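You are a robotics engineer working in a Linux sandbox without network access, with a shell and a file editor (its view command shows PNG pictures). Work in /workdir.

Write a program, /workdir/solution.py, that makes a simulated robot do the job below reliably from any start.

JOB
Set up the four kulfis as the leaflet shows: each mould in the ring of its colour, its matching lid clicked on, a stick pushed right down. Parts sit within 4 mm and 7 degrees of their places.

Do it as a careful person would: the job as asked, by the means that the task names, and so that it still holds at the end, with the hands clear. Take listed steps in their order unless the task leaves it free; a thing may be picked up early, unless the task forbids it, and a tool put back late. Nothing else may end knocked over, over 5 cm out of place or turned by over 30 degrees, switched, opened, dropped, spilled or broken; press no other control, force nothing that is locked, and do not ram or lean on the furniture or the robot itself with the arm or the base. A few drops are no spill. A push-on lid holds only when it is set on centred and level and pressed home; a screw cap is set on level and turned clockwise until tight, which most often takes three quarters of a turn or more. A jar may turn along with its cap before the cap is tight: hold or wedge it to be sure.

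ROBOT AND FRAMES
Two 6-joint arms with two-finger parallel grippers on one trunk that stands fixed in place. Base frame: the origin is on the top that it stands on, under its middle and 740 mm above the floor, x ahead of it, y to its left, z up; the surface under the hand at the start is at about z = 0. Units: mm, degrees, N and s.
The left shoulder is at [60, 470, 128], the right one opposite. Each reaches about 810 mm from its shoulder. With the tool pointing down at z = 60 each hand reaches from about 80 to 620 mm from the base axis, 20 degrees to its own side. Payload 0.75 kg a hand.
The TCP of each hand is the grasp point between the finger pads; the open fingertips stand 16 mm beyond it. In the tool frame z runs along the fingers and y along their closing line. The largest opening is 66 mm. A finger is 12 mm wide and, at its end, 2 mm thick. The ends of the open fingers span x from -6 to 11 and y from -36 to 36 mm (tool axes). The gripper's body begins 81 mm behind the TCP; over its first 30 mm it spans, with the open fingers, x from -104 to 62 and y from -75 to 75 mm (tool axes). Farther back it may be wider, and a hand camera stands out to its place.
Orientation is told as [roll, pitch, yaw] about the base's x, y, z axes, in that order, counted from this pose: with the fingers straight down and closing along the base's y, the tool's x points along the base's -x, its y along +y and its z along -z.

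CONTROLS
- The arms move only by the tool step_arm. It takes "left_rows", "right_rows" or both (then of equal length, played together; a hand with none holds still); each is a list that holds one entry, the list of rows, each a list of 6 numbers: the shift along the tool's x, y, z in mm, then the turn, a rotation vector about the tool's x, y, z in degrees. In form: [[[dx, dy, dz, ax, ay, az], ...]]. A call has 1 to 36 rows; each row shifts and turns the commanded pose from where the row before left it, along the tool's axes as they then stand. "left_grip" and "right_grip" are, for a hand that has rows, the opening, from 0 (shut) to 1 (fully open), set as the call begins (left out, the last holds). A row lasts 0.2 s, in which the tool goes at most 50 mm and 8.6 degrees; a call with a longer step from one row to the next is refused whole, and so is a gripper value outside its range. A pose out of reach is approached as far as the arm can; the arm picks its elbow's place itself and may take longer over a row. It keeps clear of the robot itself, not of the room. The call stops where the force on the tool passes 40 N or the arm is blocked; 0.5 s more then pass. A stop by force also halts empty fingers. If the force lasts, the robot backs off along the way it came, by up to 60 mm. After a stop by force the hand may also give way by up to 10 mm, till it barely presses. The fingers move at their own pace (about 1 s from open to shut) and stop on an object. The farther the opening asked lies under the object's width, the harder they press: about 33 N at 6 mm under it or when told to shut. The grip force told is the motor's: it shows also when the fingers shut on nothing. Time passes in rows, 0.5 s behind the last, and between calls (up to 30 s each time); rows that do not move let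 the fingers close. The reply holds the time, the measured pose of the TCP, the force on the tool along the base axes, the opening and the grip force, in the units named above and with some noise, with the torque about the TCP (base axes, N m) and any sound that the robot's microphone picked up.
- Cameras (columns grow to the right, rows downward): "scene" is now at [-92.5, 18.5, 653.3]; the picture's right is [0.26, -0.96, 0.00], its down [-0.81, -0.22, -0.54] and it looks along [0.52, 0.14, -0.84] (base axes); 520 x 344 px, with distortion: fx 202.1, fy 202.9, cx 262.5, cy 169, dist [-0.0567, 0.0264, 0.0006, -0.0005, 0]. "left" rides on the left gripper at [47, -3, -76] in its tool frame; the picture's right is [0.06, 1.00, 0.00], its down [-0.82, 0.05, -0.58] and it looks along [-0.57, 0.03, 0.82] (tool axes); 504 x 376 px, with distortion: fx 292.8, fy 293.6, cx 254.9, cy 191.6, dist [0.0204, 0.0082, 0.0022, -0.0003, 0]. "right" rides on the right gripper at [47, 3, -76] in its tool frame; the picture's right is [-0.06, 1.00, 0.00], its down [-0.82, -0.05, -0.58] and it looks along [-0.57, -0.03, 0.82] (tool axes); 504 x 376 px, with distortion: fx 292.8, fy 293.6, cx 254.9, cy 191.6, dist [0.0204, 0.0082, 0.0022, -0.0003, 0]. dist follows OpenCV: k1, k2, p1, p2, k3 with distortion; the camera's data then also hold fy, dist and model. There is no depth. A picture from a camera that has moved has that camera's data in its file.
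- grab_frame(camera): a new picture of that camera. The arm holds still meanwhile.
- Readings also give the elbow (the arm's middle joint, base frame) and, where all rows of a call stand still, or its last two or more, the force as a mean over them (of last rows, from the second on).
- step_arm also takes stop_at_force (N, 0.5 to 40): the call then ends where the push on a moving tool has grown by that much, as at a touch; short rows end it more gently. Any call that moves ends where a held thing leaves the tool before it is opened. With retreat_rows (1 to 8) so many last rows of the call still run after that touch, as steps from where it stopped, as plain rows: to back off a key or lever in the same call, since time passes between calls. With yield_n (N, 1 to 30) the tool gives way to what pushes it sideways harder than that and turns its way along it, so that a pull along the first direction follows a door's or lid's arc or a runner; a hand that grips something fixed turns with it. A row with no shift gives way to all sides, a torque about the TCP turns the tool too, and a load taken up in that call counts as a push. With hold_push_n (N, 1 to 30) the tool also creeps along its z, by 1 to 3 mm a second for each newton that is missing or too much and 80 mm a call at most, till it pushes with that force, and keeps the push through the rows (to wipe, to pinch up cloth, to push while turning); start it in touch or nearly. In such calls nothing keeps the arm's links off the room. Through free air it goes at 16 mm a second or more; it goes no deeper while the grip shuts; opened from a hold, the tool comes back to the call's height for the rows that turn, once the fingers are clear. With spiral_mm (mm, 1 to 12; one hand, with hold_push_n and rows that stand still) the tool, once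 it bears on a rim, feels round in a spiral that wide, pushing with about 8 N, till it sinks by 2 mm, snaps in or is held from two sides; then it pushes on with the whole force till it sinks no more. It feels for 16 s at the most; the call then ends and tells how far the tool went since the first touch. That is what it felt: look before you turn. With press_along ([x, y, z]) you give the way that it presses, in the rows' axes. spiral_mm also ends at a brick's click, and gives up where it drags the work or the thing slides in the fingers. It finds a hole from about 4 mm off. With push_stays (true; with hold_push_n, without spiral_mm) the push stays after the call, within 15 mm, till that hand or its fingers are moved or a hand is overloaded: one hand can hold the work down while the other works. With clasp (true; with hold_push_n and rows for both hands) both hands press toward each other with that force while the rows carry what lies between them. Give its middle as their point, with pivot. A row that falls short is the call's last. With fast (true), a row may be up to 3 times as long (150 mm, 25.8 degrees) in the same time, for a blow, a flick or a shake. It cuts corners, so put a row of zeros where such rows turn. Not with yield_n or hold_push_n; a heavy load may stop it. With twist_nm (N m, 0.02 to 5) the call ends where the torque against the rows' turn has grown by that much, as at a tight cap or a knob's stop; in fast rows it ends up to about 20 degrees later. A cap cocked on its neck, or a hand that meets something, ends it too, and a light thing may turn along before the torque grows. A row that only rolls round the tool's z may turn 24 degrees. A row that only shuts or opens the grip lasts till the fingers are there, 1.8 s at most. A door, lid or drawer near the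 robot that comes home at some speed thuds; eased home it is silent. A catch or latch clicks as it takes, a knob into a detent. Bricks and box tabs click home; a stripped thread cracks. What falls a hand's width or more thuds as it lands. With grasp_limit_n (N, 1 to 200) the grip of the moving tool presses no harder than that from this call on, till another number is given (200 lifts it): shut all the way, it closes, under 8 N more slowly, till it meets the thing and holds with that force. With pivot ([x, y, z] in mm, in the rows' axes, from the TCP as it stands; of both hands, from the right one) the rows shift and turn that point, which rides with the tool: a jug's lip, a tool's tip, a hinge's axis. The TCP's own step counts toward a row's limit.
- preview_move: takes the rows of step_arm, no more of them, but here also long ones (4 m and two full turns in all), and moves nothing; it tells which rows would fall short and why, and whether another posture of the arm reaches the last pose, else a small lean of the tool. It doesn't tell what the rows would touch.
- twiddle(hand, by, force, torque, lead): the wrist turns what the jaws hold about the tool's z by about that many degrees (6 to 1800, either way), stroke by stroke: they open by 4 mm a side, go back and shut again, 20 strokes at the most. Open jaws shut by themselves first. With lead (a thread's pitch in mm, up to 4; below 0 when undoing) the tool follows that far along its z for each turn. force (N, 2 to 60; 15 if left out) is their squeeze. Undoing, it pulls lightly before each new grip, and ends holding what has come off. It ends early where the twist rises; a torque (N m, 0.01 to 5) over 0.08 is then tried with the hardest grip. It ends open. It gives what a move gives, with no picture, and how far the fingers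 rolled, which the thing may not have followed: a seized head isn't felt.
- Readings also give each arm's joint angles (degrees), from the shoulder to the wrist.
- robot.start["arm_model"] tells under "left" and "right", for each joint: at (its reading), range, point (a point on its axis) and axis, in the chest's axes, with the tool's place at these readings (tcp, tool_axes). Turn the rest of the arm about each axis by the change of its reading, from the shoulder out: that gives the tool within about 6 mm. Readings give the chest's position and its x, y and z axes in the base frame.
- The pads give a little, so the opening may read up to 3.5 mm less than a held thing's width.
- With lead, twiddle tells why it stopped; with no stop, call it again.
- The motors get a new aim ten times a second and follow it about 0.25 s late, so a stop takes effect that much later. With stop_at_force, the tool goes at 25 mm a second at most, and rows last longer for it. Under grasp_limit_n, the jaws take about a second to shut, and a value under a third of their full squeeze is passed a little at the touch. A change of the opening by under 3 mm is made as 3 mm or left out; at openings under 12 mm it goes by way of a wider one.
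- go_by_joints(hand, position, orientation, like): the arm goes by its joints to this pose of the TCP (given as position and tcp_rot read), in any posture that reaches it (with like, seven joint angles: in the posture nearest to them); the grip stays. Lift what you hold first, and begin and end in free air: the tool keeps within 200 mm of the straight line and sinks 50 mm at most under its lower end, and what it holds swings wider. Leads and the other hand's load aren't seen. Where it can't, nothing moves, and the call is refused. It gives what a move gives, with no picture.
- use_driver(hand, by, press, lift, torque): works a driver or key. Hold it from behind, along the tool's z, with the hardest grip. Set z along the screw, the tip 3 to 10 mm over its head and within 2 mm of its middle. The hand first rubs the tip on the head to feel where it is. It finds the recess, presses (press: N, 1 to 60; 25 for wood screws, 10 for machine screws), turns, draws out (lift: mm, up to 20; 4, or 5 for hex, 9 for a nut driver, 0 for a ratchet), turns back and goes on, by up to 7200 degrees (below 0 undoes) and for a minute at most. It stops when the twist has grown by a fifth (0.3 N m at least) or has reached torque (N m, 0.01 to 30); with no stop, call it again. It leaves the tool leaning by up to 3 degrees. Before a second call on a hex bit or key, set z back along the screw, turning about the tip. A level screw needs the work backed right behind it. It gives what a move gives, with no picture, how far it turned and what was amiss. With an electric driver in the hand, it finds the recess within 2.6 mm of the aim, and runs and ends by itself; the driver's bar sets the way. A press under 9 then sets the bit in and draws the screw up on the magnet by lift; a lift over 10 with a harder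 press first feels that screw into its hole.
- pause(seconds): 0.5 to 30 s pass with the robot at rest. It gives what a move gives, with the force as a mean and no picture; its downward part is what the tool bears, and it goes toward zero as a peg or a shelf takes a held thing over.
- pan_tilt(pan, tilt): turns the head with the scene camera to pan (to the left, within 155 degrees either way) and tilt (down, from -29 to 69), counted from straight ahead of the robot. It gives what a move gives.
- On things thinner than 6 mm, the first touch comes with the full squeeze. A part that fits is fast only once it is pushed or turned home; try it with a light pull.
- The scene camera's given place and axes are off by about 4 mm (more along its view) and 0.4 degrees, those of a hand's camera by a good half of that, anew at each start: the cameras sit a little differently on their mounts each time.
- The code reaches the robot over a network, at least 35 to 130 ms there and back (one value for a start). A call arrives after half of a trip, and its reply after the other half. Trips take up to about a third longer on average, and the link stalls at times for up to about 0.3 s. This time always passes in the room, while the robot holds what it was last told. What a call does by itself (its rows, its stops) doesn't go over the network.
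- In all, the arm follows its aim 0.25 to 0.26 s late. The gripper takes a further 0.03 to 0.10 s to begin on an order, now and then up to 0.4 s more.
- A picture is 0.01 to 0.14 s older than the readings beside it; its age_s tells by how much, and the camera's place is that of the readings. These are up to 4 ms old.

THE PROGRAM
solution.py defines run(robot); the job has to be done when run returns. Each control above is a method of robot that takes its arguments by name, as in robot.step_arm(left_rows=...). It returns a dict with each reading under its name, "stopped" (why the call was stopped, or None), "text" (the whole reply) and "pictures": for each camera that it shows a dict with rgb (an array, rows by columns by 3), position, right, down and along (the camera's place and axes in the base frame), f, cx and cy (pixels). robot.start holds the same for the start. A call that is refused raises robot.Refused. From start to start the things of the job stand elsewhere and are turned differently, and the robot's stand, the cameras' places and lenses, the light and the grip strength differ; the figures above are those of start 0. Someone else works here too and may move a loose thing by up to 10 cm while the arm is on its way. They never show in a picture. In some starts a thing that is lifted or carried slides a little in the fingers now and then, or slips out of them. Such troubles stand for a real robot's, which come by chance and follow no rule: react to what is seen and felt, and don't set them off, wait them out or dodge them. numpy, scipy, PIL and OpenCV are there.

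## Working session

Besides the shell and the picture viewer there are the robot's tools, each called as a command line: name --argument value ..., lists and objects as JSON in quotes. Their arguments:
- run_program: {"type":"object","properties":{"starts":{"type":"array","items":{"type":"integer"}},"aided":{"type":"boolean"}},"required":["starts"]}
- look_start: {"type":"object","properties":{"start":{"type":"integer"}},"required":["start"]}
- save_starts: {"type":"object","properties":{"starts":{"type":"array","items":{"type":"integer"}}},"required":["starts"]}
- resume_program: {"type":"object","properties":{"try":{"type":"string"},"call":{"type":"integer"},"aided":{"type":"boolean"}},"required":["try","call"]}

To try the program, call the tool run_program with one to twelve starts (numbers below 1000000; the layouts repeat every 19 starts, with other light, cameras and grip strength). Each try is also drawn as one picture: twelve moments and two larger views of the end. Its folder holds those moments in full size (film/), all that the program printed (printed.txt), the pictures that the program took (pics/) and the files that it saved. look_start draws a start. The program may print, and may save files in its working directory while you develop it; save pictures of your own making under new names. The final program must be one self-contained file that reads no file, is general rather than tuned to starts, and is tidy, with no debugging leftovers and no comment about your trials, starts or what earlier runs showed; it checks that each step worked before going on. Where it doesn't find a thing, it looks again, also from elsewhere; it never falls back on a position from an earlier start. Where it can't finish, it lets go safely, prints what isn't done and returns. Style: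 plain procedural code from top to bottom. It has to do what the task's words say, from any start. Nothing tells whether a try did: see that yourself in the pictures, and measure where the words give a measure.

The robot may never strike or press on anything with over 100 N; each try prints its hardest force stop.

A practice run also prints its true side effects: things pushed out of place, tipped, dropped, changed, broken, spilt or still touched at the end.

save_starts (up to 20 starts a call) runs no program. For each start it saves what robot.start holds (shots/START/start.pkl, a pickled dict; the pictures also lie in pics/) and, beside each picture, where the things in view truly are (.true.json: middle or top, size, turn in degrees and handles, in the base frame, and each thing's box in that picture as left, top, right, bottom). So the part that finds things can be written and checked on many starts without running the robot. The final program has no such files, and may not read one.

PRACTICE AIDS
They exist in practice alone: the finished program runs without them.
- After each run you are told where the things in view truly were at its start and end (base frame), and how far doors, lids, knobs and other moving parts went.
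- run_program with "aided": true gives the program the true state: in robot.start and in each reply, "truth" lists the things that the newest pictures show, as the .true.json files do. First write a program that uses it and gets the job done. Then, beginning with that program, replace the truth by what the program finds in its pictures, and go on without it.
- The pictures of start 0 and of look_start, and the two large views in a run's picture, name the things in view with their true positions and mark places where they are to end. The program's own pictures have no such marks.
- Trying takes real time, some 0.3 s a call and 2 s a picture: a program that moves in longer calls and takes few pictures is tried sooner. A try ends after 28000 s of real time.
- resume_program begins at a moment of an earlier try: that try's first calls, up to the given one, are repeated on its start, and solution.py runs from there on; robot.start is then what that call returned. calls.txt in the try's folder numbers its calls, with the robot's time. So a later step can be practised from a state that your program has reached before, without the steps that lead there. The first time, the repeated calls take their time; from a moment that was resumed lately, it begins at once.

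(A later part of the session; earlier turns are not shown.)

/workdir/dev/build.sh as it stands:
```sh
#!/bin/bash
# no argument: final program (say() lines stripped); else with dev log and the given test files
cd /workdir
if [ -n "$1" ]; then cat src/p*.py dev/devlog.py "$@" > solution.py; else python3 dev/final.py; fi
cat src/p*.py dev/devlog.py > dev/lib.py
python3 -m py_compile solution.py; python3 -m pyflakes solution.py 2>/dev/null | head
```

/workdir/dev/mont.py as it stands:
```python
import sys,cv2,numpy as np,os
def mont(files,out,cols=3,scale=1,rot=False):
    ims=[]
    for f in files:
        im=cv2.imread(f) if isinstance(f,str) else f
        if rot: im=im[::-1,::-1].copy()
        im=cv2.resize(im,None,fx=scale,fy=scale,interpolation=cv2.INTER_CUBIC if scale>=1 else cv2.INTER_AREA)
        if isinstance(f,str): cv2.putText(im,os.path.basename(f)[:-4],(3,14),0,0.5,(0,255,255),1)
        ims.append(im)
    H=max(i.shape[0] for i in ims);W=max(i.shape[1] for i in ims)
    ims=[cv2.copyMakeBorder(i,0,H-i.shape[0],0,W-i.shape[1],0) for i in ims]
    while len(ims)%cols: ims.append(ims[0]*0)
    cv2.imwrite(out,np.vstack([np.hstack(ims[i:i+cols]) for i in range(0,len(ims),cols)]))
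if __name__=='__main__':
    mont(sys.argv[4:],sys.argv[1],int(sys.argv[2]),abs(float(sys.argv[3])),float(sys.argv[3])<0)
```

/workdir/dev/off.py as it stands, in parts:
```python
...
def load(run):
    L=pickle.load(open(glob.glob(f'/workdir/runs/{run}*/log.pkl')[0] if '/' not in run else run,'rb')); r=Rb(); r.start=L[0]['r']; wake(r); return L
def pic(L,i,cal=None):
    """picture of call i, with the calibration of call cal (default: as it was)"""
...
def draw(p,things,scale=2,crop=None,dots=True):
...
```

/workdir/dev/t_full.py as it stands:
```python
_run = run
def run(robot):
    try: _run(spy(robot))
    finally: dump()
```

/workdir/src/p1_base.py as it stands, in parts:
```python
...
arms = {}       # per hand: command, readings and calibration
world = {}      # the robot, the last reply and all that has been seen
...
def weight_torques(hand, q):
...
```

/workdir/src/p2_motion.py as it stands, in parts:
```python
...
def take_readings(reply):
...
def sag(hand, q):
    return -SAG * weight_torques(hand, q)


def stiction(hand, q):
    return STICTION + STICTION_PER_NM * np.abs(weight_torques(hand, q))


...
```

```bash
cd /workdir; cat runs/012_start7/log.txt
```

```text
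#48 t107 ===== ('mould', 'yellow') yellow
#51 t111 route ('mould', 'yellow') [288.85 412.14   9.36] tilt 0 1.3 left 20.0 direct
#54 t116   pick look 50.0 [-0.58  0.55 -0.32] tilt 0.4 0.78 136
#56 t118   pick look 18.0 [-0.34 -0.14  0.49] tilt 0.4 0.79 136
#59 t122   gripped 44.5 [ 1.11  0.   -0.09]
#63 t134   anchor stand [-0.35  0.06  0.63] 0.7984084880636605 377 sight [-0.18  0.9  -0.41] 323
#63 t134   held [-1.28  0.63  0.96] [-0.32 -2.49] 0.94 87
#63 t134   joint [-1.2   0.73  1.  ] [-0.29 -2.55] 0.95
#66 t145   anchor stand [0.89 0.59 0.43] 0.7313432835820896 201 sight [ 0.75  0.6  -0.28] 218
#66 t145   held [-0.63  0.24  0.03] [ 0.54 -1.02] 0.94 91
#66 t145   joint [-0.08 -0.18  0.1 ] [ 0.59 -0.47] 0.94
#72 t151 NOT IN -52.5
#75 t158 NOT IN None
#78 t164 NOT IN None
#90 t185 ===== ('mould', 'green') green
#93 t188 route ('mould', 'green') [337.24 268.7    8.09] tilt 1 0.0 left 10.0 direct
#96 t192   pick look 50.0 [0.03 0.12 0.01] tilt 0.6 0.70 122
#98 t194   pick look 18.0 [-1.2   0.05  0.81] tilt 0.2 0.78 137
#104 t200   gripped 44.8 [-1.17  0.   -0.21]
   !! #106 step_arm stopped in row 7 (left hand): the held thing left the tool; the commanded pose is now the measured one {'heard': 'thud', 'stopped in row 7 (left hand)': 'the held thing left the tool; the commanded pose is now the measured one'}
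#106 t205 NOT IN None
#106 t205 LOST ('mould', 'green') 0.0
#106 t205 ===== ('mould', 'pink') pink
#109 t209 route ('mould', 'pink') [269.97 330.17   9.6 ] tilt 0 0.0 left 0.0 direct
#112 t213   pick look 50.0 [-0.58  0.25  1.27] tilt 0.2 0.76 121
#114 t214   pick look 18.0 [-0.09  0.2  -0.48] tilt 0.2 0.78 121
#120 t221   gripped 45.2 [-0.25  0.    0.22]
#124 t232   anchor stand [-0.08 -0.28 -0.44] 0.8376383763837638 271 sight [ 0.26  0.85 -0.46] 292
#124 t232   held [ 1.15  0.74 -0.15] [0.37 0.36] 0.95 92
#124 t232   joint [ 1.24  0.78 -0.08] [0.48 0.32] 0.94
#127 t236   anchor stand [-0.46 -0.32  0.06] 0.8131578947368421 380 sight [-0.21  0.87 -0.45] 273
#127 t236   held [-2.47 -1.17 -0.16] [ 0.13 -0.15] 0.81 115
#127 t236   joint [-0.83 -0.85 -0.15] [0.1  0.27] 0.90
#134 t244    down 43 [ 1.07 -0.35 45.11] F [-0.1 -0.2  0.8]
#135 t245    down 34 [ 1.08 -0.44 36.91] F [ 0.2 -1.2  0.7]
#136 t247    down 20 [ 1.31 -0.8  22.38] F [ 0.1 -0.6 -0.2]
#137 t248    down 8 [ 1.16 -0.85  8.46] F [-0.1  0.   1.2]
#141 t256   anchor stand [-0.22 -0.59 -0.46] 0.796875 384 sight [ 0.46  0.71 -0.54] 282
#141 t256   inspect ('mould', 'pink') [ 2.13  0.87 -1.33] tilt 0.5 0.7962962962962963 115
#141 t256 ===== ('mould', 'brown') brown
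#145 t263 route ('mould', 'brown') [427.92 397.38   8.04] tilt 1 0.0 left 0.0 direct
#148 t268   pick look 50.0 [-0.72  0.19  0.06] tilt 0.1 0.63 79
#150 t270   pick look 18.0 [0.45 1.22 0.7 ] tilt 0.7 0.65 118
#156 t276   gripped 44.8 [2.72 0.   1.29]
#160 t289   anchor stand [0.17 0.13 0.04] 0.47619047619047616 210 sight [-0.07  0.93 -0.35] 193
#162 t297   anchor stand [ 0.08  0.81 -0.61] 0.6711711711711712 222 sight [ 0.22  0.93 -0.3 ] 215
#162 t297   held [-4.49 -4.11 -1.42] [ 3.31 -7.71] 0.70 120
#162 t297   joint [-4.55 -4.49 -1.41] [ 4.02 -8.01] 0.71
#165 t313   anchor stand [-0.19 -1.15 -0.7 ] 0.5227272727272727 132 sight [ 0.45  0.86 -0.24] 240
#165 t313   held [ 6.4   1.58 -2.16] [-1.12  9.76] 0.92 100
#165 t313   joint [ 6.27  1.31 -2.15] [-1.18  9.79] 0.85
#171 t319    down 43 [-1.18  0.27 41.71] F [ 0.3 -2.   0.1]
#172 t320    down 34 [-1.   -0.14 31.12] F [-0.9  1.5 -0.8]
#173 t322    down 20 [-0.77  0.21 19.17] F [-0.3 -1.7  1. ]
#174 t323    down 8 [-0.45 -0.66  7.23] F [0.1 0.9 5.8]
#178 t329   anchor stand [-0.17  0.38 -0.88] 0.7354838709677419 310 sight [ 0.35  0.76 -0.55] 319
#178 t329   inspect ('mould', 'brown') [-0.46  0.8  -1.57] tilt 1.1 0.7878787878787878 117
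#178 t329 ===== ('mould', 'yellow') yellow
#182 t337 route ('mould', 'yellow') [414.07 135.6   -1.13] tilt 1 0.4 left 20.0 direct
#185 t340   pick look 50.0 [0.34 0.18 0.03] tilt 0.5 0.74 136
#187 t342   pick look 18.0 [-0.33 -0.14  0.66] tilt 0.4 0.71 136
#190 t346   gripped 44.1 [-0.04  0.   -0.69]
#194 t356   anchor stand [-0.74  0.88  0.38] 0.7031963470319634 219 sight [-0.53  0.77 -0.36] 364
#194 t356   held [ 1.67  1.   -0.93] [ 0.73 -1.84] 0.86 110
#194 t356   joint [ 2.01  1.02 -0.9 ] [ 0.91 -2.  ] 0.86
#197 t368   anchor stand [ 0.97 -0.25  0.23] 0.6886792452830188 212 sight [ 0.73  0.62 -0.3 ] 218
#197 t368   held [-2.96 -0.06 -0.56] [-0.19  1.14] 0.93 83
#197 t368   joint [-2.3  -0.68 -0.59] [-0.11  1.78] 0.87
#204 t376    down 43 [-0.91  0.4  42.86] F [ 2.2 -2.8 -0.5]
#205 t377    down 34 [-0.96  0.36 32.96] F [ 3.6 -4.9 -0.1]
#206 t378    down 20 [ 0.72  0.5  22.04] F [ 1.3 -1.3  0.6]
#207 t380    down 8 [ 0.77  0.46 10.23] F [-0.1 -0.4  1. ]
#211 t385   anchor stand [-0.25 -0.21  0.5 ] 0.8009708737864077 206 sight [ 0.35  0.69 -0.63] 239
#211 t385   inspect ('mould', 'yellow') [ 1.81  1.08 -1.46] tilt 0.5 0.845679012345679 116
#211 t385 ===== ('mould', 'green') green
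#217 t395 route ('mould', 'green') [349.54 249.17  24.29] tilt 83 3.1 left -30.0 direct
#220 t403   pick look 50.0 [ 0.9  -2.99 -3.72] tilt 80.1 0.65 68
#222 t404   pick look 18.0 [ 0.33  1.32 -1.36] tilt 78.3 0.74 50
#225 t408   gripped 44.1 [ 0.48  0.   -1.68]
#229 t421   anchor stand [ 0.76 -0.53  0.58] 0.7435897435897436 234 sight [-0.65  0.63 -0.42] 282
#229 t421   held [-4.34 -3.33 -5.33] [ 1.52 -5.88] 0.88 89
#229 t421   joint [-4.3  -3.48 -5.55] [ 1.94 -6.14] 0.90
#232 t427   anchor stand [ 0.62 -0.01 -0.01] 0.8350877192982457 285 sight [ 0.14  0.9  -0.42] 295
#232 t427   held [ 0.19 -0.41  0.56] [0.02 0.96] 1.00 71
#232 t427   joint [-0.01 -0.19  0.5 ] [-0.32  0.65] 0.92
#238 t434    down 43 [ 1.04  0.88 42.86] F [-0.2  0.9 -1.3]
#239 t435    down 34 [ 0.6   0.26 36.95] F [ 0.2 -0.3  0.6]
#240 t437    down 20 [ 0.01  1.5  18.18] F [-0.2  1.1 -0.5]
#241 t438    down 8 [0.27 0.99 7.38] F [-0.1  0.5  0.4]
#245 t446   anchor stand [ 0.35 -0.23  0.38] 0.46236559139784944 186 sight [-0.64  0.6  -0.48] 235
#247 t452   anchor stand [0.06 0.49 0.67] 0.5686274509803921 255 sight [ 0.17  0.92 -0.36] 327
#247 t452   inspect ('mould', 'green') [ 0.15  0.52 -0.37] tilt 0.2 0.5963855421686747 118
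#247 t452 ===== ('lid', 'yellow') yellow
#250 t460 route ('lid', 'yellow') [ 267.21 -253.21   11.03] tilt 0 0.0 right 10.0 direct
#253 t465   pick look 50.0 [-0.63  0.43 -0.08] tilt 0.3 0.90 124
#255 t467   pick look 18.0 [ 0.3   0.19 -0.22] tilt 0.7 0.76 114
#261 t473   gripped 16.0 [1.1  0.   0.97]
#266 t484   anchor ('mould', 'yellow') [ 1.22 -0.67 -0.33] 0.8282208588957055 117 sight [-0.14 -0.91 -0.4 ] 220
#266 t484   held [-1.59  0.94  0.95] [ 0.21 -1.28] 0.70 53
#266 t484   joint [-1.83  1.09  0.99] [ 0.15 -1.35] 0.70
#269 t500   anchor ('mould', 'yellow') [ 1.26 -1.33  0.06] 0.7933333333333333 104 sight [-0.34 -0.8  -0.49] 304
#269 t500   held [-2.86  0.79 -0.24] [-0.83 -0.63] 0.77 92
#269 t500   joint [-0.99  0.43  0.2 ] [-0.38 -0.36] 0.71
#276 t507    down 87 [ 0.69  1.54 98.  ] F [5.3 4.7 0.6]
#277 t509    down 83 [ 0.27  0.78 90.8 ] F [-2.3 -2.2 -0.9]
#278 t510    down 80.5 [ 1.11  2.08 89.7 ] F [0.7 1.  1.4]
#278 t510 NOT IN 52.5
#285 t526   anchor ('mould', 'yellow') [ 0.68  0.15 -0.15] 0.8529411764705882 102 sight [-0.38 -0.83 -0.41] 222
#285 t526   held [-1.04 -0.38  0.37] [-0.75 -0.77] 0.64 58
#285 t526   joint [-1.24 -0.34  0.43] [-0.91 -0.85] 0.64
#288 t536   anchor ('mould', 'yellow') [ 0.21 -0.81 -0.44] 0.8433734939759037 118 sight [ 0.09 -0.93 -0.36] 220
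#288 t536   held [ 2.81 -0.84 -0.5 ] [0.11 0.63] 0.76 55
#288 t536   joint [ 2.62 -0.88 -0.39] [0.46 0.41] 0.70
#292 t541    down 87 [ 0.23  1.57 92.85] F [4.  6.1 0.6]
#293 t542    down 83 [ 0.81  0.42 85.55] F [1.5 1.7 1.6]
#294 t543    down 80.5 [ 1.41  0.15 85.35] F [-1.6 -1.8 -0.2]
#294 t543 NOT IN 52.5
#301 t559   anchor ('mould', 'yellow') [ 0.76 -0.74 -0.39] 0.8169934640522876 111 sight [-0.38 -0.83 -0.4 ] 223
#301 t559   held [ 1.63  0.88 -0.59] [-0.35  1.87] 0.63 59
#301 t559   joint [ 0.73  0.87 -0.4 ] [-0.29  1.23] 0.62
#304 t571   anchor ('mould', 'yellow') [ 0.68 -1.06 -0.78] 0.852760736196319 115 sight [ 0.1  -0.93 -0.36] 219
#304 t571   held [-1.08 -0.71 -0.39] [ 0.78 -0.01] 0.71 48
#304 t571   joint [-1.97 -0.09 -0.63] [1.58 0.27] 0.66
#310 t577    down 87 [-0.42 -0.28 87.15] F [0.  2.2 1.1]
#311 t578    down 83 [-0.93 -0.7  82.15] F [1.7 1.8 1.2]
#312 t578    down 80.5 [-0.17 -0.11 82.55] F [-0.8 -1.3 -0.5]
#314 t581    press 6.0 [-1.46 -0.74 -1.29] F [0.6 1.8 0.7] 
#315 t582    press 9.5 [-1.92 -1.63 -3.19] F [-0.1 -0.3  2.8] 
#316 t584    press 13.0 [-1.81 -2.36 -3.78] F [-1.8 -2.   5. ] 
#317 t585    press 16.5 [-1.74 -2.05 -4.19] F [-1.8 -2.3 11.3] 
#318 t586    press 20.0 [-1.83 -2.14 -4.59] F [ 1.2  2.5 15.4] 
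   !! #319 step_arm None {'heard': 'snap'}
#319 t588    press 23.5 [-1.84 -2.61 -4.88] F [ 0.1 -0.4 19. ] snap
#323 t594   anchor ('mould', 'yellow') [-0.5   0.89  1.6 ] 0.5900621118012422 117 sight [ 0.28 -0.73 -0.62] 251
#323 t594   inspect ('lid', 'yellow') [-0.32 -0.21 -1.43] tilt 0.8 0.8842105263157894 135
#323 t594 ===== ('lid', 'green') green
#327 t602 route ('lid', 'green') [ 391.54 -144.37   10.25] tilt 0 0.3 right 20.0 direct
#330 t608   pick look 50.0 [0.05 0.21 0.28] tilt 0.3 0.76 130
#332 t610   pick look 18.0 [-0.12 -0.02 -0.14] tilt 0.1 0.71 122
#337 t615   gripped 16.0 [0.3  0.   0.45]
#341 t625   anchor ('mould', 'green') [ 0.41 -0.13  0.08] 0.6938775510204082 107 sight [-0.21 -0.89 -0.41] 193
#341 t625   held [-1.33 -0.52  1.25] [-0.38 -0.43] 0.83 59
#341 t625   joint [-1.43 -0.49  1.28] [-0.39 -0.48] 0.83
#344 t634   anchor ('mould', 'green') [-0.24  1.18  0.23] 0.5503355704697986 103 sight [ 0.24 -0.82 -0.53] 222
#344 t634   held [ 1.27 -0.16  0.67] [-0.16 -0.12] 0.74 75
#344 t634   joint [-0.24  0.9   0.32] [-0.17 -0.49] 0.73
#346 t636    down 87 [-0.99 -0.13 87.82] F [-0.8  0.6  0.7]
#347 t637    down 83 [-0.61  0.33 83.8 ] F [0.4 0.5 1.4]
#348 t638    down 80.5 [-0.81  0.05 80.49] F [0.5 0.6 1.3]
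#350 t640    press 6.0 [-1.46 -2.14 -2.42] F [ 0.4 -1.   2.3] 
#351 t642    press 9.5 [-1.55 -1.91 -2.72] F [0.4 0.9 7.8] 
#352 t643    press 13.0 [-1.56 -2.39 -2.93] F [-1.1 -2.  10.8] 
   !! #353 step_arm None {'heard': 'snap'}
#353 t645    press 16.5 [-1.08 -2.03 -4.13] F [ 0.6 -1.1 14.7] snap
#357 t650   anchor ('mould', 'green') [-1.5   1.85  2.24] 0.4329268292682927 119 sight [ 0.22 -0.75 -0.62] 250
#359 t655   anchor ('mould', 'green') [1.39 0.57 2.  ] 0.5670731707317073 118 sight [-0.62 -0.63 -0.47] 246
#359 t655   inspect ('lid', 'green') [-0.69 -0.69 -1.71] tilt 1.0 0.8638743455497382 135
#359 t655 ===== ('lid', 'pink') pink
#363 t664 route ('lid', 'pink') [ 266.8  -159.04   10.32] tilt 0 0.0 right 0.0 direct
#366 t669   pick look 50.0 [0.18 0.63 0.06] tilt 0.4 0.83 108
#368 t670   pick look 18.0 [ 0.15 -0.24 -0.01] tilt 0.3 0.75 104
#373 t676   gripped 15.6 [0.25 0.   0.29]
#377 t686   anchor ('mould', 'pink') [ 0.4  -2.08 -0.62] 0.6524390243902439 116 sight [-0.52 -0.78 -0.34] 298
#377 t686   held [-3.92 -0.36 -0.72] [-0.13  0.57] 0.86 56
#377 t686   joint [-4.8  -0.52 -0.89] [-0.18  0.58] 0.88
#380 t692   anchor ('mould', 'pink') [0.64 1.38 0.15] 0.5771812080536913 101 sight [ 0.39 -0.78 -0.48] 300
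#380 t692   held [3.19 2.46 1.24] [-0.76 -2.37] 0.70 71
#380 t692   joint [4.19 1.6  1.33] [-0.35 -1.36] 0.62
#387 t698    down 87 [-0.51  0.99 86.84] F [ 1.9  2.5 -0.1]
#388 t700    down 83 [ 0.08  0.23 83.15] F [2.3 3.6 0.8]
#389 t700    down 80.5 [-0.4   0.92 82.94] F [-0.5 -0.7  0.4]
#391 t703    press 6.0 [-0.7  -1.08 -4.15] F [-0.9 -2.9 -0.3] 
#392 t704    press 9.5 [-0.29 -0.56 -4.36] F [-2.5 -5.1  3.6] 
#393 t706    press 13.0 [-0.4  -0.39 -4.45] F [-0.8 -4.2  8.6] 
#394 t707    press 16.5 [-0.23 -0.05 -4.54] F [-1.4 -3.8 13.1] 
#395 t708    press 20.0 [ 0.    0.43 -4.56] F [-1.2 -1.8 17.3] 
#396 t710    press 23.5 [-0.02 -0.12 -4.85] F [-0.3 -0.9 19.8] 
   !! #397 step_arm None {'heard': 'snap'}
#397 t711    press 27.0 [-0.03  0.05 -5.54] F [-0.2 -0.5 25.1] snap
#401 t717   anchor ('mould', 'pink') [0.5  1.28 0.85] 0.225 116 sight [ 0.35 -0.72 -0.6 ] 287
#403 t723   anchor ('mould', 'pink') [-0.35  0.99  0.91] 0.3584905660377358 115 sight [ 0.66 -0.44 -0.61] 286
#405 t733   anchor ('mould', 'pink') [1.24 1.2  0.99] 0.20606060606060606 118 sight [-0.25 -0.76 -0.6 ] 338
#405 t733 ===== ('lid', 'brown') brown
#409 t741 route ('lid', 'brown') [ 354.89 -251.97    9.85] tilt 0 0.1 right 10.0 direct
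#412 t746   pick look 50.0 [ 0.03 -0.45  1.17] tilt 0.3 0.77 124
#414 t748   pick look 18.0 [-0.05  0.25 -0.44] tilt 1.1 0.65 116
#418 t752   gripped 15.6 [-0.96  0.    0.64]
#422 t764   anchor ('mould', 'brown') [-1.77 -2.48 -0.6 ] 0.8545454545454545 117 sight [-0.76 -0.52 -0.39] 216
#422 t764   held [-6.08 -3.56 -0.91] [-0.55 -0.98] 0.67 43
#422 t764   joint [-6.71 -4.35 -1.11] [-0.79 -0.83] 0.63
#425 t778   anchor ('mould', 'brown') [-1.48 -4.51 -0.67] 0.8719512195121951 116 sight [-0.17 -0.94 -0.3 ] 294
#425 t778   held [-0.54  4.36  1.23] [0.85 0.27] 0.55 93
#425 t778   joint [2.94 3.67 0.92] [ 1.18 -0.43] 0.50
#429 t782    down 87 [-0.03  0.72 88.68] F [-0.7  0.2  2.3]
#430 t783    down 83 [-0.23  0.2  83.37] F [-0.2  0.7  1.1]
#431 t784    down 80.5 [ 0.37  1.01 80.86] F [-0.2 -0.6  2.9]
#433 t786    press 6.0 [-0.44 -0.14 -1.3 ] F [-0.6  0.1  1. ] 
#434 t787    press 9.5 [-0.   -0.11 -1.8 ] F [1.7 0.7 6.4] 
#435 t789    press 13.0 [ 0.22 -0.97 -2.1 ] F [ 0.2 -2.3  9. ] 
#436 t790    press 16.5 [ 0.22 -0.11 -2.4 ] F [ 0.1  0.3 15. ] 
   !! #437 step_arm None {'heard': 'snap'}
#437 t792    press 20.0 [ 0.41 -0.27 -3.1 ] F [-1.5 -2.3 16.3] snap
#441 t797   anchor ('mould', 'brown') [-0.44 -1.6   0.11] 0.4785276073619632 117 sight [-0.37 -0.8  -0.48] 213
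#443 t806   anchor ('mould', 'brown') [-0.86 -1.59 -0.11] 0.5060240963855421 118 sight [-0.84 -0.3  -0.46] 245
#445 t819   anchor ('mould', 'brown') [ 1.56 -1.9   0.95] 0.3262411347517731 104 sight [-0.88 -0.07 -0.47] 216
#445 t819 ===== ('lid', 'pink') pink
#538 t941 ===== ('lid', 'brown') brown
#626 t1058 ===== ('lid', 'pink') pink
#744 t1216   anchor ('mould', 'pink') [ 0.4  -1.97  1.25] 0.24375 116 sight [ 0.13  0.76 -0.64] 217
#746 t1219   anchor ('mould', 'pink') [ 1.92 -1.11  1.38] 0.27972027972027974 106 sight [-0.6   0.5  -0.63] 222
#748 t1224   anchor ('mould', 'pink') [-0.66 -1.42 -0.85] 0.18181818181818182 114 sight [ 0.61  0.21 -0.76] 225
#748 t1224 ===== ('lid', 'brown') brown
#836 t1342 ===== ('lid', 'pink') pink
#928 t1459 ===== ('lid', 'brown') brown
#1016 t1577 ===== ('lid', 'pink') pink
#1108 t1695 ===== ('lid', 'brown') brown
#1196 t1813 ===== ('lid', 'pink') pink
#1340 t2008   anchor ('mould', 'pink') [ 0.43 -2.28  1.49] 0.2625 116 sight [ 0.12  0.76 -0.64] 218
#1342 t2010   anchor ('mould', 'pink') [ 1.99 -1.3   1.42] 0.3146853146853147 106 sight [-0.59  0.51 -0.62] 221
#1344 t2016   anchor ('mould', 'pink') [-1.19 -2.29 -0.44] 0.1503267973856209 113 sight [ 0.61  0.22 -0.77] 225
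#1344 t2016 ===== ('lid', 'brown') brown
```

```bash
cd /workdir; cat runs/012_start16/log.txt
```

```text
#49 t112 ===== ('mould', 'pink') pink
#52 t118 ===== ('mould', 'brown') brown
#54 t121 ===== ('mould', 'yellow') yellow
#56 t125 route ('mould', 'yellow') [263.1  438.5    8.09] tilt 0 0.0 left -10.0 direct
#59 t128   pick look 50.0 [ 0.03  0.15 -1.25] tilt 0.2 0.63 67
#61 t130   pick look 18.0 [0.62 0.14 0.06] tilt 0.6 0.71 76
#64 t134   gripped 43.5 [ 1.43  0.   -1.07]
#68 t147   anchor stand [-0.39 -0.78 -1.62] 0.934156378600823 243 sight [-0.32  0.85 -0.41] 322
#68 t147   held [ 1.15 -0.49 -2.76] [-0.78  1.28] 0.97 82
#68 t147   joint [ 0.98 -0.55 -2.91] [-1.06  1.29] 0.95
#71 t158   anchor stand [ 0.38 -0.27 -0.22] 0.9556650246305419 203 sight [ 0.5   0.67 -0.56] 180
#71 t158   held [-0.08  0.96  1.24] [ 1.13 -0.62] 0.86 101
#71 t158   joint [0.05 0.41 0.78] [ 0.6  -0.93] 0.90
#78 t166    down 43 [-1.14  1.23 41.15] F [ 3.9 -4.5 -0.8]
#79 t168    down 34 [-1.12  0.33 33.73] F [-1.   1.8  0.5]
#80 t170    down 20 [-1.96  1.19 17.41] F [ 0.4  0.6 -0.1]
#81 t171    down 8 [-1.45  0.58  6.88] F [ 0.2 -2.1  2.2]
#85 t177   anchor stand [ 0.13 -1.22 -0.58] 0.6595744680851063 141 sight [ 0.35  0.6  -0.72] 182
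#85 t177   inspect ('mould', 'yellow') [-0.97  1.17 -0.95] tilt 0.7 0.6645962732919255 115
#85 t177 ===== ('mould', 'green') green
#88 t181 route ('mould', 'green') [432.25 384.8    7.15] tilt 1 2.8 left -50.0 direct
#91 t188   pick look 50.0 [-1.43  0.82  0.33] tilt 0.4 0.77 143
#93 t190   pick look 18.0 [-0.14 -0.23 -0.08] tilt 0.4 0.61 122
#98 t196   gripped 44.2 [-0.06  0.   -0.99]
#103 t210   anchor stand [0.11 0.79 0.48] 0.9066666666666666 225 sight [ 0.41  0.76 -0.51] 172
#103 t210   held [ 1.01 -1.03  0.23] [0.17 0.38] 0.95 80
#103 t210   joint [ 1.04 -1.02  0.24] [0.19 0.38] 0.95
#106 t218   anchor stand [-0.08  1.43 -0.36] 0.5936395759717314 283 sight [-0.48  0.85 -0.2 ] 199
#106 t218   held [0.22 0.63 0.06] [-0.05 -0.44] 0.88 96
#106 t218   joint [0.28 0.5  0.2 ] [ 0.02 -0.3 ] 0.91
#113 t226    down 43 [-0.99  0.32 43.5 ] F [ 0.  -0.8  0.8]
#114 t227    down 34 [-0.28 -0.22 34.64] F [ 1.  -0.5  1. ]
#115 t229    down 20 [-0.25 -0.27 19.44] F [ 0.4 -0.4  0.8]
#116 t230    down 8 [-1.02  0.26  7.47] F [0.2 0.5 0.8]
#120 t235   anchor stand [ 0.12  1.23 -0.56] 0.7697594501718213 291 sight [-0.42  0.75 -0.52] 221
#120 t235   inspect ('mould', 'green') [-1.21  0.27 -0.41] tilt 0.2 0.7116564417177914 117
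#120 t235 ===== ('mould', 'pink') pink
#124 t246 route ('mould', 'pink') [332.93 253.81  14.48] tilt 79 inf left -90.0 direct
#124 t246 ===== ('mould', 'brown') brown
#126 t251 route ('mould', 'brown') [449.31 464.13  16.45] tilt 85 14.0 left -40.0 direct
#129 t265   pick look 50.0 [ 2.41 -2.53 -2.43] tilt 83.2 0.58 121
#131 t267   pick look 18.0 [-0.52  0.56 -1.71] tilt 80.7 0.67 76
#138 t277 route ('mould', 'brown') [449.96 462.64  14.33] tilt 84 inf left -90.0 direct
#138 t277 ===== ('mould', 'pink') pink
#140 t281 route ('mould', 'pink') [333.89 255.23  16.03] tilt 80 18.8 left 90.0 (array([150.26, -20.  ,  15.5 ]), np.float64(83.5))
#143 t291   pick look 50.0 [-0.68 -0.66 -1.02] tilt 79.6 0.91 92
#145 t292   pick look 18.0 [-0.29 -0.11 -0.23] tilt 79.1 0.88 92
#151 t300   gripped 44.2 [ 0.04  0.   -2.6 ]
#164 t324 route ('mould', 'pink') [143.61 -20.26  16.02] tilt 85 2.7 left -50.0 direct
#167 t332   pick look 50.0 [-1.01 -0.19 -1.38] tilt 84.1 0.80 140
#169 t334   pick look 18.0 [ 0.29 -0.13  0.06] tilt 84.1 0.69 120
#174 t340   gripped 44.4 [0.81 0.   1.61]
#178 t353   anchor stand [-0.49  0.36 -0.3 ] 0.7870967741935484 310 sight [-0.28  0.83 -0.49] 279
#178 t353   held [-0.31  0.62 -2.47] [0.27 0.51] 0.92 85
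#178 t353   joint [-0.21  0.95 -2.74] [0.48 0.68] 0.92
#181 t357   anchor stand [-0.25  0.95  0.18] 0.5365853658536586 287 sight [-0.54  0.81 -0.24] 219
#181 t357   held [0.03 0.   0.59] [ 0.06 -0.23] 0.87 93
#181 t357   joint [-0.06 -0.77  0.65] [-0.26 -0.33] 0.87
#184 t361    down 43 [ 0.12 -0.38 44.72] F [ 0.3 -1.1 -0.2]
#185 t363    down 34 [ 0.61 -0.12 35.19] F [ 0.3 -0.4  0.4]
#186 t364    down 20 [ 0.79 -1.   21.42] F [ 0.6  0.1 -0.5]
#187 t366    down 8 [ 0.87 -1.74  8.44] F [-0.5 -0.8  1.5]
#191 t370   anchor stand [ 0.19  0.44 -0.12] 0.5962264150943396 265 sight [-0.49  0.76 -0.42] 208
#191 t370   inspect ('mould', 'pink') [ 0.98 -1.33  0.03] tilt 0.8 0.6144578313253012 118
#191 t370 ===== ('mould', 'brown') brown
#195 t383 route ('mould', 'brown') [450.31 464.26  15.72] tilt 84 inf left -90.0 direct
#195 t383 ===== ('mould', 'brown') brown
#197 t385 route ('mould', 'brown') [450.23 464.43  15.73] tilt 84 inf left -90.0 direct
#197 t385 ===== ('mould', 'brown') brown
#199 t388 route ('mould', 'brown') [450.2  464.65  15.49] tilt 84 inf left -90.0 direct
#199 t388 ===== ('mould', 'brown') brown
#201 t390 route ('mould', 'brown') [450.38 464.58  15.53] tilt 84 inf left -90.0 direct
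#201 t390 ===== ('mould', 'brown') brown
#203 t392 route ('mould', 'brown') [450.2  464.59  15.47] tilt 84 inf left -90.0 direct
#203 t392 ===== ('mould', 'brown') brown
#205 t395 route ('mould', 'brown') [450.36 464.34  15.62] tilt 84 inf left -90.0 direct
#205 t395 ===== ('mould', 'brown') brown
#207 t397 route ('mould', 'brown') [450.37 464.32  15.64] tilt 84 inf left -90.0 direct
```

```bash
cd /workdir; dev/build.sh dev/t_full.py; cat > /tmp/a.py <<'E'
from off import *
L=load('012_start7')
ims=[]
for i in (323,357,359,401,403,405,441,443,445):
    p=pic(L,i); c={323:'yellow',357:'green',359:'green',401:'pink',403:'pink',405:'pink'}.get(i,'brown')
    ims.append(draw(p,[world['parts'][('mould',c)]],3,70,dots=False))
cv2.imwrite('v/a.png',np.vstack([np.hstack(ims[k:k+3]) for k in (0,3,6)]))
for i in list(range(66,79))+list(range(269,280)):
    e=L[i]; 
    if e['call']=='step_arm':
        h='left' if 'left_rows' in e['kw'] else 'right'
        r=e['r']; print(i,h,len(e['kw'][h+'_rows'][0]),np.round(r[h+'_position'],1),np.round(r[h+'_joint angles'],1),r[h+'_force'],np.round(np.sum(e['kw'][h+'_rows'][0],0),1))
    else: print(i,e['call'])
E
./py /tmp/a.py
```

```text
66 grab_frame
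67 left 4 [414.1 -39.9 132.2] [55.7 49.1  0.  32.4 -1.5 81.5 -0.2] [-0.6, 1.5, -0.1] [ 4.3 -3.6 12.  -0.7  1.   0.5]
68 left 1 [414.5 -40.8 125. ] [55.8 49.8  0.  32.4 -1.8 81.3 -0.5] [-1.5, 2.7, -0.1] [-0.6  0.2  6.3  0.   0.3  0.5]
69 left 2 [413.7 -42.2 129.7] [55.8 49.5  0.  32.3 -1.4 81.1 -0.7] [2.8, -3.5, -0.9] [ -7.3   2.9 -21.9   0.2  -2.2  -0.3]
70 left 2 [414.3 -41.5 128.9] [55.8 49.9  0.  31.5 -1.6 81.8 -0.3] [-4.4, 6.2, -3.2] [ 5.4  1.3 16.1 -0.3  1.7 -0.4]
71 left 2 [413.9 -43.5 134.3] [55.8 50.1  0.  30.2 -1.2 82.4 -0.8] [-1.3, 1.4, -3.1] [ -7.4   0.2 -19.8   0.3  -2.3   0.4]
72 left 1 [415.6 -42.4 139.5] [55.8 49.2  0.  31.  -1.6 81.7 -0.8] [6.0, -7.3, 0.1] [ 0.1  2.3 -5.5 -0.5 -0.4 -0.5]
73 right 9 [275.1 -69.7 158.4] [ 72.9   4.5   0.  105.7 -35.8  48.9  66.2] [0.9, 1.6, -1.1] [-78.9 -15.7   4.3 -18.6  20.5  24.4]
74 grab_frame
75 right 17 [ 275.6 -472.5  343. ] [ -1.  -23.2   0.   90.5   0.3 112.1  -1.6] [-0.1, 0.3, -2.0] [ -46.2 -393.5 -170.6   17.3   34.    15.5]
76 right 13 [ 322.2 -120.3  154.7] [ 47.7  -3.6   0.  117.8  24.4  29.9   1.4] [-0.3, 0.5, 1.6] [-89.3 292.9 271.1 -30.6 -26.2 -25.8]
77 grab_frame
78 right 11 [ 275.6 -469.4  341.8] [ -0.1 -23.1   0.   90.8   0.3 112.   -1.3] [-0.5, -0.2, -2.1] [  89.8 -273.2 -289.5   30.9   26.3   25.9]
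269 grab_frame
270 right 3 [409.7 -35.7 127.5] [50.9 36.8  0.  54.7  0.7 79.8 -2.8] [-1.8, -1.0, 0.1] [ 2.  -0.3  7.7  0.4  0.4 -0. ]
271 right 1 [412.2 -36.9 119.4] [50.8 37.7  0.  54.6  0.1 79.7 -2.5] [-3.4, -3.9, 0.3] [-1.6 -6.1  6.4  0.5  0.5  0.5]
272 right 2 [414.5 -38.2 123.8] [50.5 37.5  0.  54.1  0.2 80.1 -2.5] [3.9, 5.4, 0.5] [ -2.6   0.  -18.7  -0.2  -1.7  -0.2]
273 right 1 [414.  -38.1 125.8] [50.6 37.2  0.  54.2  0.3 80.1 -2.6] [-0.2, -0.3, -1.4] [-0.1  5.9  1.2 -0.2 -0.1 -0.6]
274 right 2 [415.4 -36.6 124.4] [50.6 37.4  0.  54.2  0.3 79.5 -2.6] [-0.5, -0.9, 1.6] [ 2.8  0.1 15.8  0.   1.5  0.2]
275 right 2 [413.5 -38.1 121.2] [50.6 37.7  0.  54.1  0.3 80.2 -2.6] [3.3, 2.5, 0.0] [ -0.2   0.6 -14.8   0.1  -1.   -0. ]
276 right 2 [414.  -36.1 130. ] [50.7 36.4  0.  55.   0.3 78.7 -2.6] [5.3, 4.7, 0.6] [-2.5 -0.8 -5.4  0.  -1.6  0.2]
277 right 6 [413.7 -36.7 122.8] [50.7 36.6  0.  56.   0.3 77.9 -2.6] [-2.3, -2.2, -0.9] [ 3.3 -1.7 19.3  0.   1.6 -0. ]
278 right 3 [414.4 -35.6 121.7] [50.7 36.6  0.  56.3  0.3 77.3 -2.6] [0.7, 1.0, 1.4] [ 0.4 -0.   2.5  0.   0.   0. ]
279 right 11 [413.8 -35.8 165.8] [50.7 36.3  0.  48.4  0.4 85.  -2.6] [-2.2, -2.9, -2.3] [-12.5   0.6 -52.6  -0.   -1.8  -0.2]
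```

View /workdir/v/a.png

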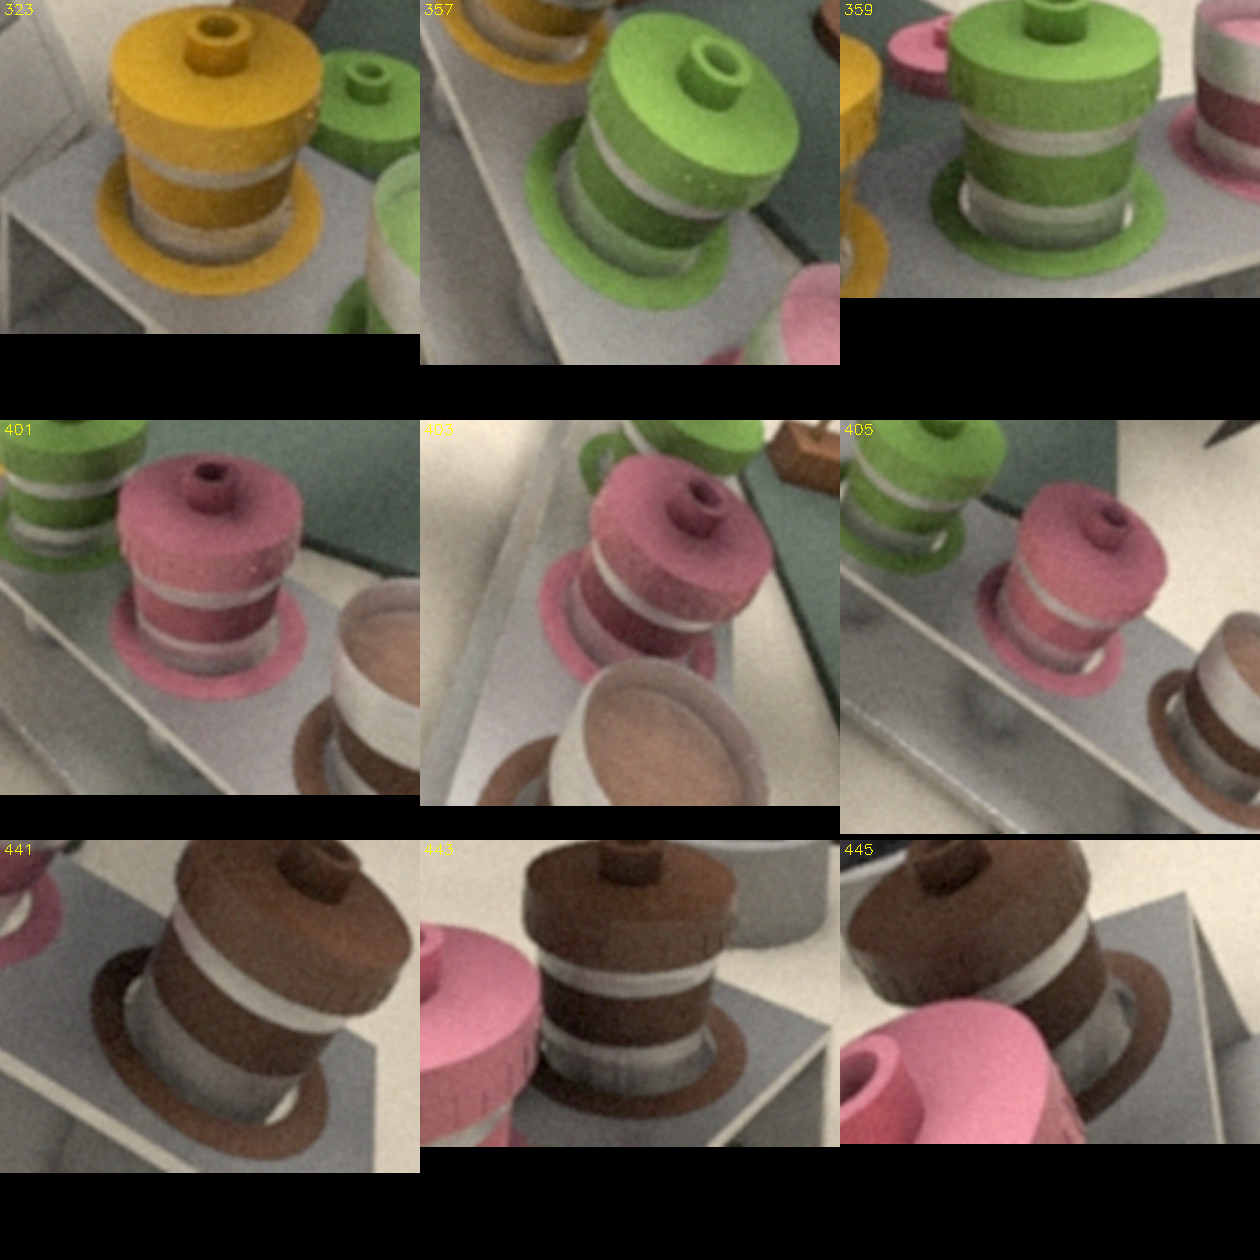

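```bash
cd /workdir; cat > /tmp/a.py <<'E'
from off import *
L=load('012_start7')
def show(L,rng,h):
    prev=None
    for i in rng:
        e=L[i]
        if e['call']!='step_arm': print(i,e['call']); continue
        if h+'_rows' not in e['kw']: print(i,'other'); continue
        take_readings(L[i-1]['r']) if 'left_position' in L[i-1]['r'] else None
        q0=e['arms'][h]['q']
        take_readings(e['r']); q=arms[h]['q']; cmd=L[i+1]['arms'][h]['command']
        print(i,'t%.1f'%e['r']['time'],len(e['kw'][h+'_rows'][0]),'moved',q-q0,'lead',cmd-q-sag(h,q),'bias',e['arms'][h]['bias'])
    print('band',stiction(h,q),'tau',weight_torques(h,q))
show(L,range(60,73),'left'); show(L,range(262,280),'right'); show(L,range(286,296),'right'); show(L,range(302,313),'right')
E
./py /tmp/a.py; cat dev/fric.py
```

```text
60 t124.7 9 moved [-0.   -4.23 -5.01  1.63  8.69 -3.42] lead [ 0.27 -0.37 -0.2  -0.29  0.15  0.45] bias [ 0.27 -0.11  0.16 -0.18  0.26  0.84]
61 t129.5 21 moved [  25.45   64.83  -97.87   19.76    9.19 -102.25] lead [ 0.21  0.52  0.03 -0.28 -0.08  0.34] bias [ 0.27 -0.11  0.16 -0.18  0.26  0.84]
62 other
63 grab_frame
64 t136.0 3 moved [-0.02  2.71 -2.19  0.37  1.68 -0.02] lead [-0.13  1.2  -0.9   0.04  0.23  0.06] bias [ 0.27 -0.11  0.16 -0.18  0.26  0.84]
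65 other
66 grab_frame
67 t146.3 4 moved [ 0.08 -0.    1.71 -0.51 -1.21  0.07] lead [ 0.39  1.39 -0.7  -0.35  0.4   0.17] bias [ 0.27 -0.11  0.16 -0.18  0.26  0.84]
68 t147.1 1 moved [ 0.11  0.83 -0.28 -0.3  -0.07 -0.33] lead [ 0.23  1.97 -2.03 -0.02  0.94 -0.03] bias [ 0.27  1.29 -0.61 -0.21  0.43  0.32]
69 t148.0 2 moved [ 0.02 -0.37 -0.09  0.37 -0.14 -0.22] lead [-0.1   0.53 -2.54 -0.02  1.29  0.11] bias [ 0.27  1.19 -1.21 -0.02  0.65  0.23]
70 t149.1 2 moved [-0.01  0.37 -0.61 -0.22  0.55  0.39] lead [-0.15  1.97 -2.48 -0.11  1.22  0.16] bias [ 0.21  1.3  -1.76 -0.09  1.12  0.28]
71 t150.2 2 moved [-0.    0.28 -1.49  0.43  0.7  -0.46] lead [-0.21 -0.11 -1.17 -0.24  0.24  0.04] bias [ 0.15  1.2  -1.94 -0.03  1.09  0.09]
72 t150.9 1 moved [-0.07 -1.04  1.14 -0.37 -0.91  0.01] lead [-0.2  -0.37 -0.76 -0.3   0.5   0.52] bias [ 0.09 -0.1  -1.23 -0.23  0.49  0.18]
band [0.26 0.85 0.42 0.12 0.15 0.2 ] tau [ 0.    9.24  3.89  0.02  0.19 -0.  ]
262 t475.1 9 moved [ 0.05 -5.05 -4.06  0.39  9.01 -0.56] lead [ 0.47 -0.84 -0.67  0.15  0.71  0.61] bias [ 0.52 -0.43 -0.47  0.42  0.71  0.25]
263 t478.3 13 moved [  4.36  44.5  -78.55   1.1   33.68  -3.88] lead [ 0.46  1.56 -2.19  0.1   0.97  0.33] bias [ 0.52 -0.43 -0.47  0.42  0.71  0.25]
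264 other
265 other
266 grab_frame
267 t485.9 4 moved [-0.06  1.05  2.4  -0.07 -2.05  0.01] lead [-0.23  1.06 -0.86  0.07  0.64  0.49] bias [ 0.52 -0.43 -0.47  0.42  0.71  0.25]
268 other
269 grab_frame
270 t501.4 3 moved [-0.01  0.13  0.82 -0.2  -0.96  0.01] lead [ 0.    0.92 -0.59 -0.12  0.68  0.55] bias [ 0.52 -0.43 -0.47  0.42  0.71  0.25]
271 t502.1 1 moved [-0.08  0.88 -0.07 -0.56 -0.13  0.21] lead [-0.38  1.34 -1.69  0.03  1.18  0.45] bias [ 0.06  0.85 -0.8   0.02  0.78  0.31]
272 t503.2 2 moved [-0.27 -0.2  -0.46  0.01  0.36  0.03] lead [-0.22 -0.23 -1.51  0.34  1.15  0.05] bias [-0.05  0.67 -1.08  0.1   1.11  0.27]
273 t503.9 1 moved [ 0.   -0.17 -0.07  0.12  0.15 -0.11] lead [ 0.35 -0.13 -1.1   0.3   0.64  0.09] bias [ 0.    0.6  -1.09  0.17  1.04  0.26]
274 t504.9 2 moved [-0.02  0.2  -0.04  0.02 -0.56 -0.02] lead [ 0.42  1.11 -0.68  0.16  0.86  0.39] bias [ 0.06  0.64 -1.09  0.18  0.71  0.26]
275 t505.9 2 moved [ 0.07  0.23  0.13 -0.04  0.55 -0.03] lead [ 0.42 -0.7  -0.7   0.16  0.79  0.48] bias [ 0.12  0.45 -1.09  0.18  0.89  0.26]
276 t506.8 2 moved [ 0.06 -1.33  0.86  0.08 -1.43  0.05] lead [ 0.27 -0.5  -0.51  0.14  0.67  0.5 ] bias [ 0.15 -0.72 -1.11  0.18  0.74  0.27]
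277 t508.6 6 moved [-0.01  0.26  0.88 -0.02 -0.74 -0.01] lead [ 0.12  0.88 -0.71  0.11  0.67  0.33] bias [ 0.15 -0.72 -1.11  0.18  0.74  0.27]
278 t509.7 3 moved [ 0.01 -0.    0.26  0.02 -0.66  0.01] lead [ 0.11  0.92 -0.56  0.09  0.88  0.35] bias [ 0.15 -0.72 -1.11  0.18  0.74  0.27]
279 t512.5 11 moved [ 0.02 -0.27 -7.91  0.02  7.78 -0.03] lead [ 0.12  0.65 -1.81  0.15  1.    0.31] bias [ 0.15 -0.72 -1.11  0.18  0.74  0.27]
band [0.26 0.79 0.42 0.12 0.15 0.2 ] tau [ 0.    8.39  3.85 -0.    0.11  0.  ]
286 t528.0 4 moved [ 0.52  0.38  3.56 -1.1  -3.08  0.42] lead [ 0.42  0.84 -0.22  0.07  0.5   0.68] bias [ 0.15 -0.72 -1.11  0.18  0.74  0.27]
287 other
288 grab_frame
289 t537.7 4 moved [-0.02 -0.05  1.22  0.62 -1.85  0.01] lead [-0.14  0.97 -0.28  0.2   0.41  0.32] bias [ 0.15 -0.72 -1.11  0.18  0.74  0.27]
290 t538.7 2 moved [-0.09  0.99  0.69 -0.34 -0.4  -0.04] lead [-0.19  1.47 -0.74  0.24  0.7   0.41] bias [ 0.13  0.77 -0.86  0.12  0.63  0.27]
291 t539.7 2 moved [-0.07  0.24 -0.95  0.38  0.92  0.07] lead [-0.08 -0.42 -0.8   0.25  0.2   0.46] bias [ 0.09  0.71 -1.04  0.27  0.76  0.27]
292 t540.6 2 moved [-0.06 -0.75  1.48  0.24 -1.82  0.01] lead [ 0.18 -0.81  0.05 -0.29  0.17  0.3 ] bias [ 0.09 -0.45 -0.65  0.19  0.34  0.27]
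293 t542.2 5 moved [-0.   -0.11  1.59 -0.29 -1.49 -0.05] lead [ 0.24  0.92 -0.84 -0.02  0.93  0.35] bias [ 0.09 -0.45 -0.65  0.19  0.34  0.27]
294 t543.4 3 moved [ 0.01  0.04 -0.03 -0.19 -0.02 -0.05] lead [ 0.27  0.92 -1.22  0.23  0.79  0.47] bias [ 0.09 -0.45 -0.65  0.19  0.34  0.27]
295 t545.9 10 moved [ 0.04 -0.33 -7.85  0.07  7.58 -0.3 ] lead [ 0.05  1.03 -1.51  0.12  0.85  0.46] bias [ 0.09 -0.45 -0.65  0.19  0.34  0.27]
band [0.26 0.79 0.42 0.12 0.15 0.2 ] tau [ 0.    8.45  3.84  0.    0.1  -0.  ]
302 t560.5 4 moved [ 0.03 -1.32  6.71 -0.19 -6.6   0.28] lead [ 0.22 -0.74 -0.25 -0.17  0.59  0.66] bias [ 0.09 -0.45 -0.65  0.19  0.34  0.27]
303 other
304 grab_frame
305 t572.5 4 moved [-0.76 -0.06  2.94  1.9  -2.8  -0.75] lead [-0.07 -0.03 -0.37  0.08  0.8   0.32] bias [ 0.09 -0.45 -0.65  0.19  0.34  0.27]
306 t573.2 1 moved [ 0.08  0.03 -0.03 -0.32  0.28  0.05] lead [ 0.43  0.41 -1.27  0.02  1.19  0.82] bias [ 0.15 -0.45 -0.73  0.05  0.71  0.42]
307 t574.0 1 moved [ 0.06  0.01 -0.58  0.02  0.96  0.37] lead [ 0.18  0.42 -0.76  0.3   0.42  0.57] bias [ 0.16 -0.4  -0.8   0.11  0.9   0.54]
308 t574.8 1 moved [-0.03  0.05  0.2   0.08 -0.65 -0.36] lead [0.01 0.3  0.15 0.27 0.39 0.42] bias [ 0.16 -0.38 -0.53  0.15  0.52  0.44]
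309 t575.5 1 moved [-0.   -0.12  0.55  0.05 -0.14  0.18] lead [ 0.13 -0.09 -0.25  0.09  0.71  0.76] bias [ 0.16 -0.38 -0.37  0.15  0.53  0.55]
310 t576.7 3 moved [-0.02 -0.01  1.08  0.01 -1.17 -0.05] lead [ 0.17  0.62 -0.49  0.05  0.8   0.57] bias [ 0.16 -0.38 -0.55  0.15  0.73  0.55]
311 t577.6 2 moved [ 0.02  0.02  0.91 -0.02 -0.83  0.11] lead [ 0.17  0.66 -0.75  0.06  0.92  0.49] bias [ 0.16 -0.38 -0.55  0.15  0.73  0.55]
312 t578.4 1 moved [-0.03  0.03 -0.11  0.01 -0.12 -0.03] lead [ 0.15  0.68 -1.09  0.04  0.6   0.29] bias [ 0.16 -0.38 -0.55  0.15  0.73  0.55]
band [0.26 0.79 0.42 0.12 0.15 0.2 ] tau [ 0.    8.38  3.85 -0.01  0.11 -0.  ]
import sys; sys.path.insert(0,'/workdir/dev')
from kin import *
from errmodel import grav
import pickle,cv2
from scipy.optimize import least_squares
np.set_printoptions(precision=2,suppress=True,linewidth=170)
img=np.full((4*260,6*300,3),255,np.uint8)
row=0
for s in (13,2):
    L=pickle.load(open(f'/workdir/runs/005_start{s}/log.pkl','rb'))
    for h in ('left','right'):
        M=[e for e in L if e['kind']=='move' and e['h']==h][:-8]
        p0,R0=pread(L[0]['r'],h)
        Q=np.array([qread(e['r'],h) for e in M]); Q0=np.array([qread(e['prev'],h) for e in M]); C=[fk(h,e['qc']) for e in M]
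        Q=np.array([ik(h,*pread(e['r'],h)) for e in M]); Q0=np.array([ik(h,*pread(e['prev'],h)) for e in M])
        G=np.array([grav(h,q) for q in Q]); still=np.array([e['still']>0 for e in M])
        def err(x):
            B=Rot.from_rotvec(x[3:6],degrees=True).as_matrix()
            return np.array([ik(h,p0+x[:3]+B@(p-p0),B@R) for p,R in C])-Q
        mv=(abs(Q-Q0)>0.2)&~still[:,None]
        def res(x):
            E=err(x); X=x[6:].reshape(-1,6)
            return np.r_[((E-X[0]*np.sign(Q-Q0)-X[1]*G-X[2]*np.sign(Q-Q0)*abs(G))*mv).ravel(),x[6:]*0.01]
        r=least_squares(res,np.zeros(24),loss='soft_l1',f_scale=0.1)
        print(s,h,r.x[:6],'start rot',L[0]['r'][h+'_tcp_rot']); print(r.x[6:].reshape(-1,6)); e=r.fun[:-18].reshape(-1,6); print('rms',np.sqrt((e**2).sum(0)/mv.sum(0)))
        E=err(r.x)
        for j in range(6):
            x0,y0=j*300+150,row*260+130
            cv2.line(img,(x0-140,y0),(x0+140,y0),(200,200,200));cv2.line(img,(x0,y0-120),(x0,y0+120),(200,200,200))
            for t in (-1,-.5,.5,1): cv2.line(img,(x0-140,y0-int(t*80)),(x0+140,y0-int(t*80)),(235,235,235))
            cv2.putText(img,f'{s} {h} j{j}',(x0-140,y0-110),0,0.5,(0,0,0))
        k=-2
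        for i,e in enumerate(M):
            if abs(e['qc']-e['qc0']).max()>6: k+=1
            col=[(255,0,0),(0,160,0),(0,0,255),(0,0,0)][k%4]
            for j in range(6):
                x0,y0=j*300+150,row*260+130
                cv2.circle(img,(int(x0+np.clip(Q[i,j]-Q0[i,j],-2.2,2.2)*60),int(y0-E[i,j]*80)),2 if not e['still'] else 4,col,-1 if not e['still'] else 1)
        row+=1
cv2.imwrite('v/a.png',img)
print('cmd step | actual step | err (cmd-read) | jointread - ik(pose)')
for i in range(30,62):
    e=M[i]; print(e['still'],e['n'],e['qc']-e['qc0'],Q[i]-Q0[i],E[i],qread(e['r'],h)-Q[i],round(e['r']['time']-e['prev']['time'],1))
```

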